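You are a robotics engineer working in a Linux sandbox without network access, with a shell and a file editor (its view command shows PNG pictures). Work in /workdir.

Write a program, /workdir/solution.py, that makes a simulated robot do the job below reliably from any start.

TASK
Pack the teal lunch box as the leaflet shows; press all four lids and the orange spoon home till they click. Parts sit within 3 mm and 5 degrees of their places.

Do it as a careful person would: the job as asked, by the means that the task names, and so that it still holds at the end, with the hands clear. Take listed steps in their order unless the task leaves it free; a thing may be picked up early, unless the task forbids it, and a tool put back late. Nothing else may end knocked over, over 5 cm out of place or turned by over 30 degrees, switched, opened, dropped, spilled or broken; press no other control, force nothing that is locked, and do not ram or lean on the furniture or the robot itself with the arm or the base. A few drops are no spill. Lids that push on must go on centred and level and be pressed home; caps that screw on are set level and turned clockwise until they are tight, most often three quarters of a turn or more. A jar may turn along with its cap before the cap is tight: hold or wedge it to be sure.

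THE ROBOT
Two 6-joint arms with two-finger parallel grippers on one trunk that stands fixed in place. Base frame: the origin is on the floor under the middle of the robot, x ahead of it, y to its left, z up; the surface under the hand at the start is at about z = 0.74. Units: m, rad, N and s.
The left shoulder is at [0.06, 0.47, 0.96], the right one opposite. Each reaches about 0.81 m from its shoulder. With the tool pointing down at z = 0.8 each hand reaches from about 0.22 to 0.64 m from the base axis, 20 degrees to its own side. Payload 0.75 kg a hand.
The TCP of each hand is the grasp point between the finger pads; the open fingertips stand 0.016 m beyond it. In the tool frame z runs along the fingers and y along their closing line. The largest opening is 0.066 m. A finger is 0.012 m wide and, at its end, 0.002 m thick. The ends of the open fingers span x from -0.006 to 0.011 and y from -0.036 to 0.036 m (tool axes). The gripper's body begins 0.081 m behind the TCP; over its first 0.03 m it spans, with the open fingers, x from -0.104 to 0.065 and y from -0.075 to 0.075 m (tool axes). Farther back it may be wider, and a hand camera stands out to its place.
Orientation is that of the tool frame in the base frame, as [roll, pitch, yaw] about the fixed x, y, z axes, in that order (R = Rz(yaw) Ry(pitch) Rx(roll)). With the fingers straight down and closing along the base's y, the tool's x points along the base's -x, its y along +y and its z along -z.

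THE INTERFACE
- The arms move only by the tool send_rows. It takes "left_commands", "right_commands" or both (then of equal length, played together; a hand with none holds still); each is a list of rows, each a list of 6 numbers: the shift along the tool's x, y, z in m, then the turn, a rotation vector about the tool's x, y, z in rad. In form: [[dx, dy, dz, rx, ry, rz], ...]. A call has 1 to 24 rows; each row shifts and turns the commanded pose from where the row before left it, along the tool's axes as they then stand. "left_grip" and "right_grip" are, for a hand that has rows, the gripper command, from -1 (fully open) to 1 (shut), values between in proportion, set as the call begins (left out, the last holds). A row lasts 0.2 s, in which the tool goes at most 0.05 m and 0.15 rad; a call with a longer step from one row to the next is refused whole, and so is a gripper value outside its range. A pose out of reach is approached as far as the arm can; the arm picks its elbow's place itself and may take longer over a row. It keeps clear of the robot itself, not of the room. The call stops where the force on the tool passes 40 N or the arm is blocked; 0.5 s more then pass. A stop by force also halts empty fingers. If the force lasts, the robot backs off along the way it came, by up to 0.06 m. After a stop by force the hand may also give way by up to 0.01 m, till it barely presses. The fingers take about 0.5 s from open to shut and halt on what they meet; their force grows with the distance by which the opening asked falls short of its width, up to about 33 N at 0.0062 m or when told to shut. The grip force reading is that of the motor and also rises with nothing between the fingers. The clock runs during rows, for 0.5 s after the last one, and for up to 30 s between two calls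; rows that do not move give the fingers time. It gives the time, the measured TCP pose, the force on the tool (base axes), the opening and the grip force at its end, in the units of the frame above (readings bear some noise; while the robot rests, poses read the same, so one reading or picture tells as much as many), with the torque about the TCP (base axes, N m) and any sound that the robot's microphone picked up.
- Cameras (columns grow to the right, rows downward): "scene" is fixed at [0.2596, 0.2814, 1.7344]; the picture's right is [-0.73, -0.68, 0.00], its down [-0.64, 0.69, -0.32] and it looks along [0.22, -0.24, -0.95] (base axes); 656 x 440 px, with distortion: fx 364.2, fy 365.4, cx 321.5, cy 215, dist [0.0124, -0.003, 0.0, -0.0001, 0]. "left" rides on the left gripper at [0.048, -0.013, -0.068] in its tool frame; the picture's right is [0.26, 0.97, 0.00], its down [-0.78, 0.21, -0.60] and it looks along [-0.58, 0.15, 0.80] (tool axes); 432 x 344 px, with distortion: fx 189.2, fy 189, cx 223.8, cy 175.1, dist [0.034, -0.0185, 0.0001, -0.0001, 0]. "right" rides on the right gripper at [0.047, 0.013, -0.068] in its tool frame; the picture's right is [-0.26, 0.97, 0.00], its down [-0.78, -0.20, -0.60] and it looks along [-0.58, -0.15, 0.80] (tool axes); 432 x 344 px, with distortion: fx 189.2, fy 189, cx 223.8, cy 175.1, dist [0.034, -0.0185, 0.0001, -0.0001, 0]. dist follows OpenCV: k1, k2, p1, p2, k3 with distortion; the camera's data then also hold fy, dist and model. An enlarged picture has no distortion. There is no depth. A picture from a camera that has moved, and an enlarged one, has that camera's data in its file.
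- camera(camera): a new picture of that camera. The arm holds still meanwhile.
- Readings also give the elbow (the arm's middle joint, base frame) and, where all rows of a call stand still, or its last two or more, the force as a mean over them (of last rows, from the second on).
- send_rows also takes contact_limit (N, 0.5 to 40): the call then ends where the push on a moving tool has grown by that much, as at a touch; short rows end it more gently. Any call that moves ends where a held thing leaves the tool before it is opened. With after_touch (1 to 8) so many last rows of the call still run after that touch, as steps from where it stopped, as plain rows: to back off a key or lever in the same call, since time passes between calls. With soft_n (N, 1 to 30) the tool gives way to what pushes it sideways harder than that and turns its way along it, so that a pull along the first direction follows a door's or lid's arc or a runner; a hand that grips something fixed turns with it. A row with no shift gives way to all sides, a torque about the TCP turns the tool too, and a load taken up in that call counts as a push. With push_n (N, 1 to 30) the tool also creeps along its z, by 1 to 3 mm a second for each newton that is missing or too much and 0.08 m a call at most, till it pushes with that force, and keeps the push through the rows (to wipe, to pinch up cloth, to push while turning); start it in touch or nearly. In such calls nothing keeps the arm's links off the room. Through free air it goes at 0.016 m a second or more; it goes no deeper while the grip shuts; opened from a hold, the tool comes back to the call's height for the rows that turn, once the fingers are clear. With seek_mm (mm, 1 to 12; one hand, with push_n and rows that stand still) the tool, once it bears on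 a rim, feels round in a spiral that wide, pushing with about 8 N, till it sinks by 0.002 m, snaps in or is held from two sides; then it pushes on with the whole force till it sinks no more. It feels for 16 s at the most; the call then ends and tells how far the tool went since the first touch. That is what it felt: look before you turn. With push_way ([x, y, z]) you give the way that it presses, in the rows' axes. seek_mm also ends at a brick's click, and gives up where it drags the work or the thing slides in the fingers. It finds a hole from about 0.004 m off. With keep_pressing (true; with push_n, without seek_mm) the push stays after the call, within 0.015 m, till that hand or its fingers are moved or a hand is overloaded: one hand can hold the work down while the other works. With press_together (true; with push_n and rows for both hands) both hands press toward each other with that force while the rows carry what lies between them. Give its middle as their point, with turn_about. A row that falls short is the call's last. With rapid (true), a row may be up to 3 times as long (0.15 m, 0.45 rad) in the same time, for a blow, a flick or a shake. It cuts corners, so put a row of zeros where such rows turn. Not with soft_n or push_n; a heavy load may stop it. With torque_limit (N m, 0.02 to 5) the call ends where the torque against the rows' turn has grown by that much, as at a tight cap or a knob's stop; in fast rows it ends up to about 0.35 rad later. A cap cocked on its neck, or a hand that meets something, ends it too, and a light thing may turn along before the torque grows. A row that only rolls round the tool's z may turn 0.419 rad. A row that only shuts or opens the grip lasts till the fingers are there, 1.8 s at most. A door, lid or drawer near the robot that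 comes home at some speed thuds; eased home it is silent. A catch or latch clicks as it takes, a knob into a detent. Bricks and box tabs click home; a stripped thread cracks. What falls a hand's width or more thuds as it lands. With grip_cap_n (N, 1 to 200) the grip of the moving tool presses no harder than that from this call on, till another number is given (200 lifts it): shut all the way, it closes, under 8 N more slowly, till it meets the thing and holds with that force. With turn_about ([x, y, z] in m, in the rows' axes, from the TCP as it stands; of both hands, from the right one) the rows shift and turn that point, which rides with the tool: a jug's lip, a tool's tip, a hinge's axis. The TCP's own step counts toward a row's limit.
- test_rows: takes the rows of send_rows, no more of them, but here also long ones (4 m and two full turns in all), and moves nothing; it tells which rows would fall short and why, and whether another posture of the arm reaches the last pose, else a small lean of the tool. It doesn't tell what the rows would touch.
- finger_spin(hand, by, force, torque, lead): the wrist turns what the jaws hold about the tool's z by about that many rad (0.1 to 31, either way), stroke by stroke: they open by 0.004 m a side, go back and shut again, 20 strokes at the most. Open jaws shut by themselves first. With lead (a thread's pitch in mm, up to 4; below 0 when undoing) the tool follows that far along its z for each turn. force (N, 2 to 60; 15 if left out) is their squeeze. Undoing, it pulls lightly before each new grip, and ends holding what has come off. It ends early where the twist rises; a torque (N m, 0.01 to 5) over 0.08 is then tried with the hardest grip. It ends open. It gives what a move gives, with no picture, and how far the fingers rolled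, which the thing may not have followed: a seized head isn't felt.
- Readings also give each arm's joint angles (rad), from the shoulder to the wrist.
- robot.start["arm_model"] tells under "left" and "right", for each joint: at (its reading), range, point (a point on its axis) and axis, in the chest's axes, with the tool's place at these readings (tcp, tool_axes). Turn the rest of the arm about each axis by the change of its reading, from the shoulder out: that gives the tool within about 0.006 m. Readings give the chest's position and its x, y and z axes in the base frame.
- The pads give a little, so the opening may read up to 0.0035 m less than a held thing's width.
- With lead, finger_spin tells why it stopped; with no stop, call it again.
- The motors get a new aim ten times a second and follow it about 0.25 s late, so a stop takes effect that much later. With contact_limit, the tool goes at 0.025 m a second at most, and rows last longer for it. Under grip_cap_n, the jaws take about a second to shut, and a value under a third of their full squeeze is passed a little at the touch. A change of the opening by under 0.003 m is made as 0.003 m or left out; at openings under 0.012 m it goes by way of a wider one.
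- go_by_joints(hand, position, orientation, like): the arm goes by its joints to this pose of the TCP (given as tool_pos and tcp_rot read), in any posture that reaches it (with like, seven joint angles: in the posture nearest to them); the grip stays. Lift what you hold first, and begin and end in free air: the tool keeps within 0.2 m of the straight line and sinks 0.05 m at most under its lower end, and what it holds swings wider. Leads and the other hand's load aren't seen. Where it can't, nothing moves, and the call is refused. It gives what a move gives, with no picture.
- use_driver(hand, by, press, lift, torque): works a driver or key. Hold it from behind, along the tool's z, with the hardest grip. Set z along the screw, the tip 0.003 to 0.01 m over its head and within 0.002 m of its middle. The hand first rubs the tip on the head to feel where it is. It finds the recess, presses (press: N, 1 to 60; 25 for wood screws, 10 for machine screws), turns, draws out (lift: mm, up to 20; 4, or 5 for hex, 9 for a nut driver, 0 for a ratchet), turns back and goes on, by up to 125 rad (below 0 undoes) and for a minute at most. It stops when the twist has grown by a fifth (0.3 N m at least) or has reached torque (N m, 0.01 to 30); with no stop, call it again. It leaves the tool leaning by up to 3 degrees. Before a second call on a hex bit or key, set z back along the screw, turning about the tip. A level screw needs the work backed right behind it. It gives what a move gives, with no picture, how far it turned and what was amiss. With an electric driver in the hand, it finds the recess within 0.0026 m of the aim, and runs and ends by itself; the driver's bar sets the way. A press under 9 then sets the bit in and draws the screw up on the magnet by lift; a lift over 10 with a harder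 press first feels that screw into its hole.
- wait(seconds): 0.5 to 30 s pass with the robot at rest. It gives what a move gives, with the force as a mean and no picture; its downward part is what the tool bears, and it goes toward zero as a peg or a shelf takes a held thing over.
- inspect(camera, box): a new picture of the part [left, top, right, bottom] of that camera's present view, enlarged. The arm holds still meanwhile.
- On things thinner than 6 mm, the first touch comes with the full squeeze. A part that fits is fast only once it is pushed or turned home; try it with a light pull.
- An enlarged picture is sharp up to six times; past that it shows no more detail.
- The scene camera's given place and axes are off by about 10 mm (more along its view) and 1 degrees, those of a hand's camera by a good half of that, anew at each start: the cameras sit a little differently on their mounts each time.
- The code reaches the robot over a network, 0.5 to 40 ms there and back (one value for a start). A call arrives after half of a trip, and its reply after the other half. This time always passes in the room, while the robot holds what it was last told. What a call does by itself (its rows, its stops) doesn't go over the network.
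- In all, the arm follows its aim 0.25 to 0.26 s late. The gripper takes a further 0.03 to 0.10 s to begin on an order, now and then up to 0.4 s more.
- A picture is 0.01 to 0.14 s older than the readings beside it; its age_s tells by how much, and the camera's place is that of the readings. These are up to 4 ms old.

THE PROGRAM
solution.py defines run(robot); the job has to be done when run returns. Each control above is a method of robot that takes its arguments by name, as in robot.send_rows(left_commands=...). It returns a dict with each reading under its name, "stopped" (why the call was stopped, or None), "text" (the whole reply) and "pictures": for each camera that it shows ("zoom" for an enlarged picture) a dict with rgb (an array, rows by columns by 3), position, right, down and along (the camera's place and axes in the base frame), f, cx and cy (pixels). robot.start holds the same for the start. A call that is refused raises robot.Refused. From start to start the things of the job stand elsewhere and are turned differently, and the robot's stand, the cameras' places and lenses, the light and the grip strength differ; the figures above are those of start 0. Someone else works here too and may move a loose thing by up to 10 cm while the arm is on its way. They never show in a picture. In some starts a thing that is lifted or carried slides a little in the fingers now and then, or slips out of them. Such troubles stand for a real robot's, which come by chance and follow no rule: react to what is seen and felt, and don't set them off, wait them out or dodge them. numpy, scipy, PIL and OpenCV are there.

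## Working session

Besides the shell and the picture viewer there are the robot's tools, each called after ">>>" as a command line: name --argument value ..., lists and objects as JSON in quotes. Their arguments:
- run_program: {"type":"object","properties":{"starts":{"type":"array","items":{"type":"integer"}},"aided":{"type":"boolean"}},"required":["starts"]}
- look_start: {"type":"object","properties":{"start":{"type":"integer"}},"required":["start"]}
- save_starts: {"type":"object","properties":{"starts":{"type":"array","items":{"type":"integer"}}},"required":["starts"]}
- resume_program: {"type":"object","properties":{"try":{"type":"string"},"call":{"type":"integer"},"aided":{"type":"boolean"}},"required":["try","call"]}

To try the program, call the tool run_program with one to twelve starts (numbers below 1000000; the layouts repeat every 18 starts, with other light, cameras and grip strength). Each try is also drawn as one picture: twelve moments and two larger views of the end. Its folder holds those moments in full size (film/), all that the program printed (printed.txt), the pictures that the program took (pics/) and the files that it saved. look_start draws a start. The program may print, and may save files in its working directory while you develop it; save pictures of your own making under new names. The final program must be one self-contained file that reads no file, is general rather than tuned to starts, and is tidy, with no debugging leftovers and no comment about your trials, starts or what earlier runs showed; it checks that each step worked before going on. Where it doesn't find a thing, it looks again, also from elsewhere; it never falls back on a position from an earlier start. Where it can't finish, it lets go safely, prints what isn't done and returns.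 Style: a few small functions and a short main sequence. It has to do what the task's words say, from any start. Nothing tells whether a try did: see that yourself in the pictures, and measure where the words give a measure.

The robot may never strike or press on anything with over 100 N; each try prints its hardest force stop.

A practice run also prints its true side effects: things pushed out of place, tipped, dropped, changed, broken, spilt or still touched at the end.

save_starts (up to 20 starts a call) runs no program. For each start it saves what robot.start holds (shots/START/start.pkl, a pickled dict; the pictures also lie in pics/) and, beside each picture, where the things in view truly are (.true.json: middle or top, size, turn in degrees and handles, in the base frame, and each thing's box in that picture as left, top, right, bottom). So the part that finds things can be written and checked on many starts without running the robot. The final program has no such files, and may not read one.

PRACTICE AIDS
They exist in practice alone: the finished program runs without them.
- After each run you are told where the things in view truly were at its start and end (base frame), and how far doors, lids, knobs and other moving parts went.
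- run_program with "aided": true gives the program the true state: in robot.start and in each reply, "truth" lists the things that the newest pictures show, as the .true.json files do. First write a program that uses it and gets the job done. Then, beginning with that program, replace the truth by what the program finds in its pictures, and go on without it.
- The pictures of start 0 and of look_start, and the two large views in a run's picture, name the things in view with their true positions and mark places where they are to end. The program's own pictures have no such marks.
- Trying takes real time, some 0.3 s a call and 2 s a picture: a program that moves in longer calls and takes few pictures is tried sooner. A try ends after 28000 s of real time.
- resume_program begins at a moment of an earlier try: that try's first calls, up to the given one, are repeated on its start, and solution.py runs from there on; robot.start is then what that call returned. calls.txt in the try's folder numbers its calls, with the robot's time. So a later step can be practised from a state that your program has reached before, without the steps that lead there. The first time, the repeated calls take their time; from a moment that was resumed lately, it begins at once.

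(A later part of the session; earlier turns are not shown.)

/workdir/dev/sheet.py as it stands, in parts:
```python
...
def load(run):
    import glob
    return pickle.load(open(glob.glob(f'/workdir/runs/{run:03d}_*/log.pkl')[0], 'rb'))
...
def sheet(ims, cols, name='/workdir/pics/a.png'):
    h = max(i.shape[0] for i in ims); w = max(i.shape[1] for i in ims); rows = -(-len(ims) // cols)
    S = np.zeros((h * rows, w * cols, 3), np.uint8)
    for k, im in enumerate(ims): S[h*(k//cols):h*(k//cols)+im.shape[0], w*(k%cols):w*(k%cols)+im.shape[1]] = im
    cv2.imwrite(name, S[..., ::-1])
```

>>> run_program --starts '[3,4,7,8,10,13,15,17,2,5]' --aided true

```text
start 3: the program ran to its end; ended at 18 s after 20 calls; force stops 0; side effects: none; picture: runs/011_start3/film.png
truly, at the start (base frame, m): teal lunch box middle [0.532, 0.136, 0.769], turned -93.0 degrees; long divider middle [0.571, -0.142, 0.767], turned -87.0 degrees; short divider middle [0.625, -0.079, 0.767], turned -87.0 degrees; short divider middle [0.63, -0.199, 0.767], turned -87.0 degrees; green guacamole pot middle [0.624, 0.324, 0.764], turned -1.0 degrees; red salsa pot middle [0.626, 0.476, 0.764], turned -1.0 degrees; yellow queso pot middle [0.625, 0.4, 0.764], turned -1.0 degrees; foil burrito middle [0.455, 0.447, 0.762], turned -91.0 degrees; foil burrito middle [0.38, 0.448, 0.762], turned -91.0 degrees; blue ice pack middle [0.36, 0.32, 0.766], turned -150.0 degrees; mandarin middle [0.456, 0.334, 0.762], turned -1.0 degrees; green pot lid middle [0.541, 0.401, 0.749], turned -1.0 degrees; red pot lid middle [0.54, 0.325, 0.749], turned -1.0 degrees; yellow pot lid middle [0.542, 0.477, 0.749], turned -1.0 degrees; lunch box lid middle [0.408, -0.15, 0.757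], turned -87.0 degrees; orange spoon middle [0.527, -0.144, 0.749], turned -87.0 degrees
truly, at the end (base frame, m): teal lunch box middle [0.532, 0.136, 0.769], turned -93.0 degrees; long divider middle [0.571, -0.142, 0.767], turned -87.0 degrees; short divider middle [0.625, -0.079, 0.767], turned -87.0 degrees; short divider middle [0.63, -0.199, 0.767], turned -87.0 degrees; green guacamole pot middle [0.624, 0.324, 0.764], turned -1.0 degrees; red salsa pot middle [0.626, 0.476, 0.764], turned -1.0 degrees; yellow queso pot middle [0.625, 0.4, 0.764], turned -1.0 degrees; foil burrito middle [0.455, 0.447, 0.762], turned -91.0 degrees; foil burrito middle [0.38, 0.448, 0.762], turned -91.0 degrees; blue ice pack middle [0.36, 0.32, 0.766], turned -150.0 degrees; mandarin middle [0.456, 0.334, 0.762], turned -1.0 degrees; green pot lid middle [0.541, 0.401, 0.749], turned -1.0 degrees; red pot lid middle [0.54, 0.325, 0.749], turned -1.0 degrees; yellow pot lid middle [0.542, 0.477, 0.749], turned -1.0 degrees; lunch box lid middle [0.408, -0.15, 0.757], turned -87.0 degrees; orange spoon middle [0.527, -0.144, 0.749], turned -87.0 degrees

start 4: the program ran to its end; ended at 18 s after 20 calls; force stops 0; side effects: none; picture: runs/011_start4/film.png
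truly, at the start (base frame, m): teal lunch box middle [0.501, 0.148, 0.769], turned -34.0 degrees; long divider middle [0.498, -0.137, 0.767], turned -89.0 degrees; short divider middle [0.553, -0.076, 0.767], turned -89.0 degrees; short divider middle [0.556, -0.196, 0.767], turned -89.0 degrees; green guacamole pot middle [0.587, 0.34, 0.764], turned -4.0 degrees; red salsa pot middle [0.588, 0.488, 0.764], turned 21.0 degrees; yellow queso pot middle [0.57, 0.41, 0.764], turned 0.0 degrees; foil burrito middle [0.4, 0.455, 0.762], turned -90.0 degrees; foil burrito middle [0.325, 0.455, 0.762], turned -90.0 degrees; blue ice pack middle [0.315, 0.342, 0.766], turned 0.0 degrees; mandarin middle [0.402, 0.342, 0.762], turned 0.0 degrees; green pot lid middle [0.486, 0.41, 0.749], turned 0.0 degrees; red pot lid middle [0.486, 0.334, 0.749], turned 0.0 degrees; yellow pot lid middle [0.486, 0.486, 0.749], turned 0.0 degrees; lunch box lid middle [0.335, -0.141, 0.757], turned -89.0 degrees; orange spoon middle [0.454, -0.139, 0.749], turned -89.0 degrees
truly, at the end (base frame, m): teal lunch box middle [0.501, 0.148, 0.769], turned -34.0 degrees; long divider middle [0.498, -0.137, 0.767], turned -89.0 degrees; short divider middle [0.553, -0.076, 0.767], turned -89.0 degrees; short divider middle [0.556, -0.196, 0.767], turned -89.0 degrees; green guacamole pot middle [0.587, 0.34, 0.764], turned -4.0 degrees; red salsa pot middle [0.588, 0.488, 0.764], turned 21.0 degrees; yellow queso pot middle [0.57, 0.41, 0.764], turned 0.0 degrees; foil burrito middle [0.4, 0.455, 0.762], turned -90.0 degrees; foil burrito middle [0.325, 0.455, 0.762], turned -90.0 degrees; blue ice pack middle [0.315, 0.342, 0.766], turned 0.0 degrees; mandarin middle [0.402, 0.342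, 0.762], turned 0.0 degrees; green pot lid middle [0.486, 0.41, 0.749], turned 0.0 degrees; red pot lid middle [0.486, 0.334, 0.749], turned 0.0 degrees; yellow pot lid middle [0.486, 0.486, 0.749], turned 0.0 degrees; lunch box lid middle [0.335, -0.141, 0.757], turned -89.0 degrees; orange spoon middle [0.454, -0.139, 0.749], turned -89.0 degrees

start 7: the program ran to its end; ended at 16 s after 20 calls; force stops 0; side effects: none; picture: runs/011_start7/film.png
truly, at the start (base frame, m): teal lunch box middle [0.47, -0.015, 0.769], turned 19.0 degrees; long divider middle [0.524, -0.283, 0.767], turned -87.0 degrees; short divider middle [0.578, -0.221, 0.767], turned -87.0 degrees; short divider middle [0.583, -0.341, 0.767], turned -87.0 degrees; green guacamole pot middle [0.573, 0.176, 0.764], turned 5.0 degrees; red salsa pot middle [0.561, 0.328, 0.764], turned 5.0 degrees; yellow queso pot middle [0.567, 0.252, 0.764], turned 5.0 degrees; foil burrito middle [0.394, 0.283, 0.762], turned -85.0 degrees; foil burrito middle [0.319, 0.277, 0.762], turned -85.0 degrees; blue ice pack middle [0.308, 0.171, 0.766], turned -32.0 degrees; mandarin middle [0.405, 0.171, 0.762], turned 5.0 degrees; green pot lid middle [0.484, 0.245, 0.749], turned 5.0 degrees; red pot lid middle [0.49, 0.17, 0.749], turned 5.0 degrees; yellow pot lid middle [0.478, 0.321, 0.749], turned 5.0 degrees; lunch box lid middle [0.361, -0.291, 0.757], turned -87.0 degrees; orange spoon middle [0.48, -0.285, 0.749], turned -87.0 degrees
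truly, at the end (base frame, m): teal lunch box middle [0.47, -0.015, 0.769], turned 19.0 degrees; long divider middle [0.524, -0.283, 0.767], turned -87.0 degrees; short divider middle [0.578, -0.221, 0.767], turned -87.0 degrees; short divider middle [0.583, -0.341, 0.767], turned -87.0 degrees; green guacamole pot middle [0.573, 0.176, 0.764], turned 5.0 degrees; red salsa pot middle [0.561, 0.328, 0.764], turned 5.0 degrees; yellow queso pot middle [0.567, 0.252, 0.764], turned 5.0 degrees; foil burrito middle [0.394, 0.283, 0.762], turned -85.0 degrees; foil burrito middle [0.319, 0.277, 0.762], turned -85.0 degrees; blue ice pack middle [0.308, 0.171, 0.766], turned -32.0 degrees; mandarin middle [0.405, 0.171, 0.762], turned 5.0 degrees; green pot lid middle [0.484, 0.245, 0.749], turned 5.0 degrees; red pot lid middle [0.49, 0.17, 0.749], turned 5.0 degrees; yellow pot lid middle [0.478, 0.321, 0.749], turned 5.0 degrees; lunch box lid middle [0.361, -0.291, 0.757], turned -87.0 degrees; orange spoon middle [0.48, -0.285, 0.749], turned -87.0 degrees

start 8: the program ran to its end; ended at 17 s after 20 calls; force stops 0; side effects: none; picture: runs/011_start8/film.png
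truly, at the start (base frame, m): teal lunch box middle [0.531, 0.094, 0.769], turned -101.0 degrees; long divider middle [0.551, -0.193, 0.767], turned -92.0 degrees; short divider middle [0.61, -0.135, 0.767], turned -92.0 degrees; short divider middle [0.606, -0.255, 0.767], turned -92.0 degrees; green guacamole pot middle [0.629, 0.271, 0.764], turned -72.0 degrees; red salsa pot middle [0.611, 0.432, 0.764], turned 0.0 degrees; yellow queso pot middle [0.611, 0.356, 0.764], turned 0.0 degrees; foil burrito middle [0.439, 0.416, 0.762], turned 98.0 degrees; foil burrito middle [0.352, 0.363, 0.762], turned -135.0 degrees; blue ice pack middle [0.357, 0.287, 0.766], turned 0.0 degrees; mandarin middle [0.444, 0.288, 0.762], turned 0.0 degrees; green pot lid middle [0.527, 0.356, 0.749], turned 0.0 degrees; red pot lid middle [0.528, 0.28, 0.749], turned 0.0 degrees; yellow pot lid middle [0.527, 0.432, 0.749], turned 0.0 degrees; lunch box lid middle [0.388, -0.187, 0.757], turned -92.0 degrees; orange spoon middle [0.507, -0.191, 0.749], turned -92.0 degrees
truly, at the end (base frame, m): teal lunch box middle [0.531, 0.094, 0.769], turned -101.0 degrees; long divider middle [0.551, -0.193, 0.767], turned -92.0 degrees; short divider middle [0.61, -0.135, 0.767], turned -92.0 degrees; short divider middle [0.606, -0.255, 0.767], turned -92.0 degrees; green guacamole pot middle [0.629, 0.271, 0.764], turned -72.0 degrees; red salsa pot middle [0.611, 0.432, 0.764], turned 0.0 degrees; yellow queso pot middle [0.611, 0.356, 0.764], turned 0.0 degrees; foil burrito middle [0.439, 0.416, 0.762], turned 98.0 degrees; foil burrito middle [0.352, 0.363, 0.762], turned -135.0 degrees; blue ice pack middle [0.357, 0.287, 0.766], turned 0.0 degrees; mandarin middle [0.444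, 0.288, 0.762], turned 0.0 degrees; green pot lid middle [0.527, 0.356, 0.749], turned 0.0 degrees; red pot lid middle [0.528, 0.28, 0.749], turned 0.0 degrees; yellow pot lid middle [0.527, 0.432, 0.749], turned 0.0 degrees; lunch box lid middle [0.388, -0.187, 0.757], turned -92.0 degrees; orange spoon middle [0.507, -0.191, 0.749], turned -92.0 degrees

start 10: the program ran to its end; ended at 16 s after 20 calls; force stops 0; side effects: none; picture: runs/011_start10/film.png
truly, at the start (base frame, m): teal lunch box middle [0.506, -0.013, 0.769], turned 177.0 degrees; long divider middle [0.507, -0.282, 0.767], turned -94.0 degrees; short divider middle [0.568, -0.226, 0.767], turned -94.0 degrees; short divider middle [0.56, -0.345, 0.767], turned -94.0 degrees; green guacamole pot middle [0.57, 0.175, 0.764], turned 4.0 degrees; red salsa pot middle [0.558, 0.327, 0.764], turned 4.0 degrees; yellow queso pot middle [0.564, 0.251, 0.764], turned 4.0 degrees; foil burrito middle [0.391, 0.283, 0.762], turned -86.0 degrees; foil burrito middle [0.316, 0.277, 0.762], turned -86.0 degrees; blue ice pack middle [0.303, 0.173, 0.766], turned -43.0 degrees; mandarin middle [0.402, 0.17, 0.762], turned 4.0 degrees; green pot lid middle [0.48, 0.245, 0.749], turned 4.0 degrees; red pot lid middle [0.486, 0.169, 0.749], turned 4.0 degrees; yellow pot lid middle [0.474, 0.32, 0.749], turned 4.0 degrees; lunch box lid middle [0.345, -0.272, 0.757], turned -94.0 degrees; orange spoon middle [0.463, -0.28, 0.749], turned -94.0 degrees
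truly, at the end (base frame, m): teal lunch box middle [0.506, -0.013, 0.769], turned 177.0 degrees; long divider middle [0.507, -0.282, 0.767], turned -94.0 degrees; short divider middle [0.568, -0.226, 0.767], turned -94.0 degrees; short divider middle [0.56, -0.345, 0.767], turned -94.0 degrees; green guacamole pot middle [0.57, 0.175, 0.764], turned 4.0 degrees; red salsa pot middle [0.558, 0.327, 0.764], turned 4.0 degrees; yellow queso pot middle [0.564, 0.251, 0.764], turned 4.0 degrees; foil burrito middle [0.391, 0.283, 0.762], turned -86.0 degrees; foil burrito middle [0.316, 0.277, 0.762], turned -86.0 degrees; blue ice pack middle [0.303, 0.173, 0.766], turned -43.0 degrees; mandarin middle [0.402, 0.17, 0.762], turned 4.0 degrees; green pot lid middle [0.48, 0.245, 0.749], turned 4.0 degrees; red pot lid middle [0.486, 0.169, 0.749], turned 4.0 degrees; yellow pot lid middle [0.474, 0.32, 0.749], turned 4.0 degrees; lunch box lid middle [0.345, -0.272, 0.757], turned -94.0 degrees; orange spoon middle [0.463, -0.28, 0.749], turned -94.0 degrees

start 13: the program ran to its end; ended at 17 s after 20 calls; force stops 0; side effects: none; picture: runs/011_start13/film.png
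truly, at the start (base frame, m): teal lunch box middle [0.534, 0.087, 0.769], turned -87.0 degrees; long divider middle [0.562, -0.19, 0.767], turned -86.0 degrees; short divider middle [0.615, -0.126, 0.767], turned -86.0 degrees; short divider middle [0.623, -0.246, 0.767], turned -86.0 degrees; green guacamole pot middle [0.636, 0.271, 0.764], turned -2.0 degrees; red salsa pot middle [0.642, 0.422, 0.764], turned -2.0 degrees; yellow queso pot middle [0.639, 0.346, 0.764], turned -2.0 degrees; foil burrito middle [0.471, 0.399, 0.762], turned -92.0 degrees; foil burrito middle [0.396, 0.402, 0.762], turned -92.0 degrees; blue ice pack middle [0.388, 0.309, 0.766], turned -154.0 degrees; mandarin middle [0.469, 0.286, 0.762], turned -2.0 degrees; green pot lid middle [0.555, 0.35, 0.749], turned -2.0 degrees; red pot lid middle [0.552, 0.274, 0.749], turned -2.0 degrees; yellow pot lid middle [0.559, 0.426, 0.749], turned -2.0 degrees; lunch box lid middle [0.4, -0.2, 0.757], turned -86.0 degrees; orange spoon middle [0.518, -0.193, 0.749], turned -86.0 degrees
truly, at the end (base frame, m): teal lunch box middle [0.534, 0.087, 0.769], turned -87.0 degrees; long divider middle [0.562, -0.19, 0.767], turned -86.0 degrees; short divider middle [0.615, -0.126, 0.767], turned -86.0 degrees; short divider middle [0.623, -0.246, 0.767], turned -86.0 degrees; green guacamole pot middle [0.636, 0.271, 0.764], turned -2.0 degrees; red salsa pot middle [0.642, 0.422, 0.764], turned -2.0 degrees; yellow queso pot middle [0.639, 0.346, 0.764], turned -2.0 degrees; foil burrito middle [0.471, 0.399, 0.762], turned -92.0 degrees; foil burrito middle [0.396, 0.402, 0.762], turned -92.0 degrees; blue ice pack middle [0.388, 0.309, 0.766], turned -154.0 degrees; mandarin middle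 [0.469, 0.286, 0.762], turned -2.0 degrees; green pot lid middle [0.555, 0.35, 0.749], turned -2.0 degrees; red pot lid middle [0.552, 0.274, 0.749], turned -2.0 degrees; yellow pot lid middle [0.559, 0.426, 0.749], turned -2.0 degrees; lunch box lid middle [0.4, -0.2, 0.757], turned -86.0 degrees; orange spoon middle [0.518, -0.193, 0.749], turned -86.0 degrees

start 15: the program ran to its end; ended at 16 s after 20 calls; force stops 0; side effects: none; picture: runs/011_start15/film.png
truly, at the start (base frame, m): teal lunch box middle [0.492, -0.014, 0.769], turned 169.0 degrees; long divider middle [0.511, -0.294, 0.767], turned -96.0 degrees; short divider middle [0.574, -0.241, 0.767], turned -96.0 degrees; short divider middle [0.561, -0.36, 0.767], turned -96.0 degrees; green guacamole pot middle [0.563, 0.171, 0.764], turned 2.0 degrees; red salsa pot middle [0.57, 0.328, 0.764], turned 169.0 degrees; yellow queso pot middle [0.56, 0.247, 0.764], turned 2.0 degrees; foil burrito middle [0.381, 0.265, 0.762], turned 145.0 degrees; foil burrito middle [0.279, 0.266, 0.762], turned 85.0 degrees; blue ice pack middle [0.307, 0.17, 0.766], turned 2.0 degrees; mandarin middle [0.394, 0.173, 0.762], turned 2.0 degrees; green pot lid middle [0.476, 0.244, 0.749], turned 2.0 degrees; red pot lid middle [0.479, 0.168, 0.749], turned 2.0 degrees; yellow pot lid middle [0.473, 0.32, 0.749], turned 2.0 degrees; lunch box lid middle [0.349, -0.277, 0.757], turned -96.0 degrees; orange spoon middle [0.467, -0.29, 0.749], turned -96.0 degrees
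truly, at the end (base frame, m): teal lunch box middle [0.492, -0.014, 0.769], turned 169.0 degrees; long divider middle [0.511, -0.294, 0.767], turned -96.0 degrees; short divider middle [0.574, -0.241, 0.767], turned -96.0 degrees; short divider middle [0.561, -0.36, 0.767], turned -96.0 degrees; green guacamole pot middle [0.563, 0.171, 0.764], turned 2.0 degrees; red salsa pot middle [0.57, 0.328, 0.764], turned 169.0 degrees; yellow queso pot middle [0.56, 0.247, 0.764], turned 2.0 degrees; foil burrito middle [0.381, 0.265, 0.762], turned 145.0 degrees; foil burrito middle [0.279, 0.266, 0.762], turned 85.0 degrees; blue ice pack middle [0.307, 0.17, 0.766], turned 2.0 degrees; mandarin middle [0.394, 0.173, 0.762], turned 2.0 degrees; green pot lid middle [0.476, 0.244, 0.749], turned 2.0 degrees; red pot lid middle [0.479, 0.168, 0.749], turned 2.0 degrees; yellow pot lid middle [0.473, 0.32, 0.749], turned 2.0 degrees; lunch box lid middle [0.349, -0.277, 0.757], turned -96.0 degrees; orange spoon middle [0.467, -0.29, 0.749], turned -96.0 degrees

start 17: the program ran to its end; ended at 16 s after 20 calls; force stops 0; side effects: none; picture: runs/011_start17/film.png
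truly, at the start (base frame, m): teal lunch box middle [0.48, 0.041, 0.769], turned 14.0 degrees; long divider middle [0.501, -0.239, 0.767], turned -91.0 degrees; short divider middle [0.559, -0.18, 0.767], turned -91.0 degrees; short divider middle [0.557, -0.3, 0.767], turned -91.0 degrees; green guacamole pot middle [0.577, 0.218, 0.764], turned -1.0 degrees; red salsa pot middle [0.578, 0.37, 0.764], turned -1.0 degrees; yellow queso pot middle [0.578, 0.294, 0.764], turned -1.0 degrees; foil burrito middle [0.419, 0.35, 0.762], turned -100.0 degrees; foil burrito middle [0.329, 0.39, 0.762], turned -179.0 degrees; blue ice pack middle [0.322, 0.228, 0.766], turned -1.0 degrees; mandarin middle [0.409, 0.227, 0.762], turned -1.0 degrees; green pot lid middle [0.494, 0.295, 0.749], turned -1.0 degrees; red pot lid middle [0.493, 0.219, 0.749], turned -1.0 degrees; yellow pot lid middle [0.494, 0.371, 0.749], turned -1.0 degrees; lunch box lid middle [0.338, -0.235, 0.757], turned -91.0 degrees; orange spoon middle [0.457, -0.238, 0.749], turned -91.0 degrees
truly, at the end (base frame, m): teal lunch box middle [0.48, 0.041, 0.769], turned 14.0 degrees; long divider middle [0.501, -0.239, 0.767], turned -91.0 degrees; short divider middle [0.559, -0.18, 0.767], turned -91.0 degrees; short divider middle [0.557, -0.3, 0.767], turned -91.0 degrees; green guacamole pot middle [0.577, 0.218, 0.764], turned -1.0 degrees; red salsa pot middle [0.578, 0.37, 0.764], turned -1.0 degrees; yellow queso pot middle [0.578, 0.294, 0.764], turned -1.0 degrees; foil burrito middle [0.419, 0.35, 0.762], turned -100.0 degrees; foil burrito middle [0.329, 0.39, 0.762], turned -179.0 degrees; blue ice pack middle [0.322, 0.228, 0.766], turned -1.0 degrees; mandarin middle [0.409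, 0.227, 0.762], turned -1.0 degrees; green pot lid middle [0.494, 0.295, 0.749], turned -1.0 degrees; red pot lid middle [0.493, 0.219, 0.749], turned -1.0 degrees; yellow pot lid middle [0.494, 0.371, 0.749], turned -1.0 degrees; lunch box lid middle [0.338, -0.235, 0.757], turned -91.0 degrees; orange spoon middle [0.457, -0.238, 0.749], turned -91.0 degrees

start 2: the program ran to its end; ended at 17 s after 20 calls; force stops 0; side effects: none; picture: runs/011_start2/film.png
truly, at the start (base frame, m): teal lunch box middle [0.473, 0.042, 0.769], turned -84.0 degrees; long divider middle [0.509, -0.248, 0.767], turned -93.0 degrees; short divider middle [0.569, -0.191, 0.767], turned -93.0 degrees; short divider middle [0.563, -0.311, 0.767], turned -93.0 degrees; green guacamole pot middle [0.57, 0.234, 0.764], turned 0.0 degrees; red salsa pot middle [0.57, 0.386, 0.764], turned 0.0 degrees; yellow queso pot middle [0.57, 0.31, 0.764], turned 0.0 degrees; foil burrito middle [0.4, 0.355, 0.762], turned -90.0 degrees; foil burrito middle [0.325, 0.355, 0.762], turned -90.0 degrees; blue ice pack middle [0.315, 0.242, 0.766], turned 0.0 degrees; mandarin middle [0.402, 0.242, 0.762], turned 0.0 degrees; green pot lid middle [0.486, 0.31, 0.749], turned 0.0 degrees; red pot lid middle [0.486, 0.234, 0.749], turned 0.0 degrees; yellow pot lid middle [0.486, 0.386, 0.749], turned 0.0 degrees; lunch box lid middle [0.346, -0.24, 0.757], turned -93.0 degrees; orange spoon middle [0.472, -0.203, 0.749], turned -98.0 degrees
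truly, at the end (base frame, m): teal lunch box middle [0.473, 0.042, 0.769], turned -84.0 degrees; long divider middle [0.509, -0.248, 0.767], turned -93.0 degrees; short divider middle [0.569, -0.191, 0.767], turned -93.0 degrees; short divider middle [0.563, -0.311, 0.767], turned -93.0 degrees; green guacamole pot middle [0.57, 0.234, 0.764], turned 0.0 degrees; red salsa pot middle [0.57, 0.386, 0.764], turned 0.0 degrees; yellow queso pot middle [0.57, 0.31, 0.764], turned 0.0 degrees; foil burrito middle [0.4, 0.355, 0.762], turned -90.0 degrees; foil burrito middle [0.325, 0.355, 0.762], turned -90.0 degrees; blue ice pack middle [0.315, 0.242, 0.766], turned 0.0 degrees; mandarin middle [0.402, 0.242, 0.762], turned 0.0 degrees; green pot lid middle [0.486, 0.31, 0.749], turned 0.0 degrees; red pot lid middle [0.486, 0.234, 0.749], turned 0.0 degrees; yellow pot lid middle [0.486, 0.386, 0.749], turned 0.0 degrees; lunch box lid middle [0.346, -0.24, 0.757], turned -93.0 degrees; orange spoon middle [0.472, -0.203, 0.749], turned -98.0 degrees

start 5: the program ran to its end; ended at 16 s after 20 calls; force stops 0; side effects: none; picture: runs/011_start5/film.png
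truly, at the start (base frame, m): teal lunch box middle [0.522, 0.01, 0.769], turned -91.0 degrees; long divider middle [0.56, -0.289, 0.767], turned -86.0 degrees; short divider middle [0.613, -0.225, 0.767], turned -86.0 degrees; short divider middle [0.62, -0.345, 0.767], turned -86.0 degrees; green guacamole pot middle [0.62, 0.184, 0.764], turned 0.0 degrees; red salsa pot middle [0.62, 0.336, 0.764], turned 0.0 degrees; yellow queso pot middle [0.62, 0.26, 0.764], turned 0.0 degrees; foil burrito middle [0.45, 0.305, 0.762], turned -90.0 degrees; foil burrito middle [0.388, 0.301, 0.762], turned -74.0 degrees; blue ice pack middle [0.384, 0.194, 0.766], turned 118.0 degrees; mandarin middle [0.452, 0.192, 0.762], turned 0.0 degrees; green pot lid middle [0.536, 0.26, 0.749], turned 0.0 degrees; red pot lid middle [0.536, 0.184, 0.749], turned 0.0 degrees; yellow pot lid middle [0.536, 0.336, 0.749], turned 0.0 degrees; lunch box lid middle [0.397, -0.299, 0.757], turned -86.0 degrees; orange spoon middle [0.516, -0.292, 0.749], turned -86.0 degrees
truly, at the end (base frame, m): teal lunch box middle [0.522, 0.01, 0.769], turned -91.0 degrees; long divider middle [0.56, -0.289, 0.767], turned -86.0 degrees; short divider middle [0.613, -0.225, 0.767], turned -86.0 degrees; short divider middle [0.62, -0.345, 0.767], turned -86.0 degrees; green guacamole pot middle [0.62, 0.184, 0.764], turned 0.0 degrees; red salsa pot middle [0.62, 0.336, 0.764], turned 0.0 degrees; yellow queso pot middle [0.62, 0.26, 0.764], turned 0.0 degrees; foil burrito middle [0.45, 0.305, 0.762], turned -90.0 degrees; foil burrito middle [0.388, 0.301, 0.762], turned -74.0 degrees; blue ice pack middle [0.384, 0.194, 0.766], turned 118.0 degrees; mandarin middle [0.452, 0.192, 0.762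], turned 0.0 degrees; green pot lid middle [0.536, 0.26, 0.749], turned 0.0 degrees; red pot lid middle [0.536, 0.184, 0.749], turned 0.0 degrees; yellow pot lid middle [0.536, 0.336, 0.749], turned 0.0 degrees; lunch box lid middle [0.397, -0.299, 0.757], turned -86.0 degrees; orange spoon middle [0.516, -0.292, 0.749], turned -86.0 degrees
```

```bash
cd /workdir; cat runs/011_start3/log.txt | cut -c1-200; ./p <<'EOF'
from w import *
L=pickle.load(open('runs/011_start3/log.pkl','rb'))
sheet([r['pictures']['zoom']['rgb'] for n,kw,r,t in L if n=='inspect'],4)
print([(t,round(r['pictures']['zoom']['f'])) for n,kw,r,t in L if n=='inspect'])
EOF
```

```text
wideL [ 0.92 -0.03  1.17 -0.19  1.86  0.85] 0.34009154541719044
True [ 0.43 -2.4  -2.    0.45 -0.35 -0.01] [[ -5.   -23.    -6.13   3.83 -13.    -5.  ]
 [ -2.34  -0.69  19.     5.     1.04   0.79]]
board [ 0.15 -0.32  1.47  0.01  1.77 -0.02] 0.4300235354856863
True [-3.35  1.48 -0.31 -0.43 -1.04 -0.06] [[  1.76 -13.4   -6.13   3.83  -3.4    0.61]
 [ -2.34  -0.69   9.4   -0.55   1.04   0.79]]
boxL [ 0.53  0.35  0.88  0.04  1.75 -0.24] 0.27996171830647487
True [ 0.31  4.4   1.38  0.1  -0.15  0.71] [[  1.76 -13.4  -13.37   3.83  -3.4   -2.89]
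 [  3.06   6.43   9.4    2.58   2.4    0.79]]
watchL [-0.18 -0.57  2.41  0.77  1.14 -1.51] 0.6939607573129578
True [-2.87 -3.31  2.2  -0.29 -0.57 -0.37] [[ -4.84  -3.8  -13.37   3.83  -3.4   -3.3 ]
 [  3.06   6.43   3.97  -2.87   1.87   0.79]]
wideR [ 0.99  0.29  0.76 -0.15  1.83  0.46] 0.22174005555407905
True [-2.4  -3.33  6.94  0.6  -0.57 -0.4 ] [[ -5.   -13.4   -6.2   -0.76 -13.   -10.64]
 [  5.     4.    19.     5.    -3.23   5.  ]]
tray [ 0.95 -0.03  1.19 -0.2   1.78  0.71] 0.4215609220829071
True [-4.93 -1.64 -0.61  0.16  0.18  0.28] [[-10.1   -3.8   -6.2   -4.   -13.   -10.64]
 [  5.     4.     9.4    5.    -3.23   1.74]]
watchR [ 0.94 -0.15  2.07  0.16  0.5  -0.22] 0.3474822052612352
True [ 1.14 -1.88  3.94  0.58 -0.34 -0.32] [[-6.06 -3.8  -6.2  -4.   -9.99 -9.73]
 [ 5.   12.99  6.71  3.01 -3.23  1.74]]
[('wideL', 185), ('board', 185), ('board', 368), ('boxL', 185), ('boxL', 349), ('watchL', 185), ('watchL', 382), ('wideR', 185), ('tray', 185), ('tray', 363), ('watchR', 185), ('watchR', 384)]
```

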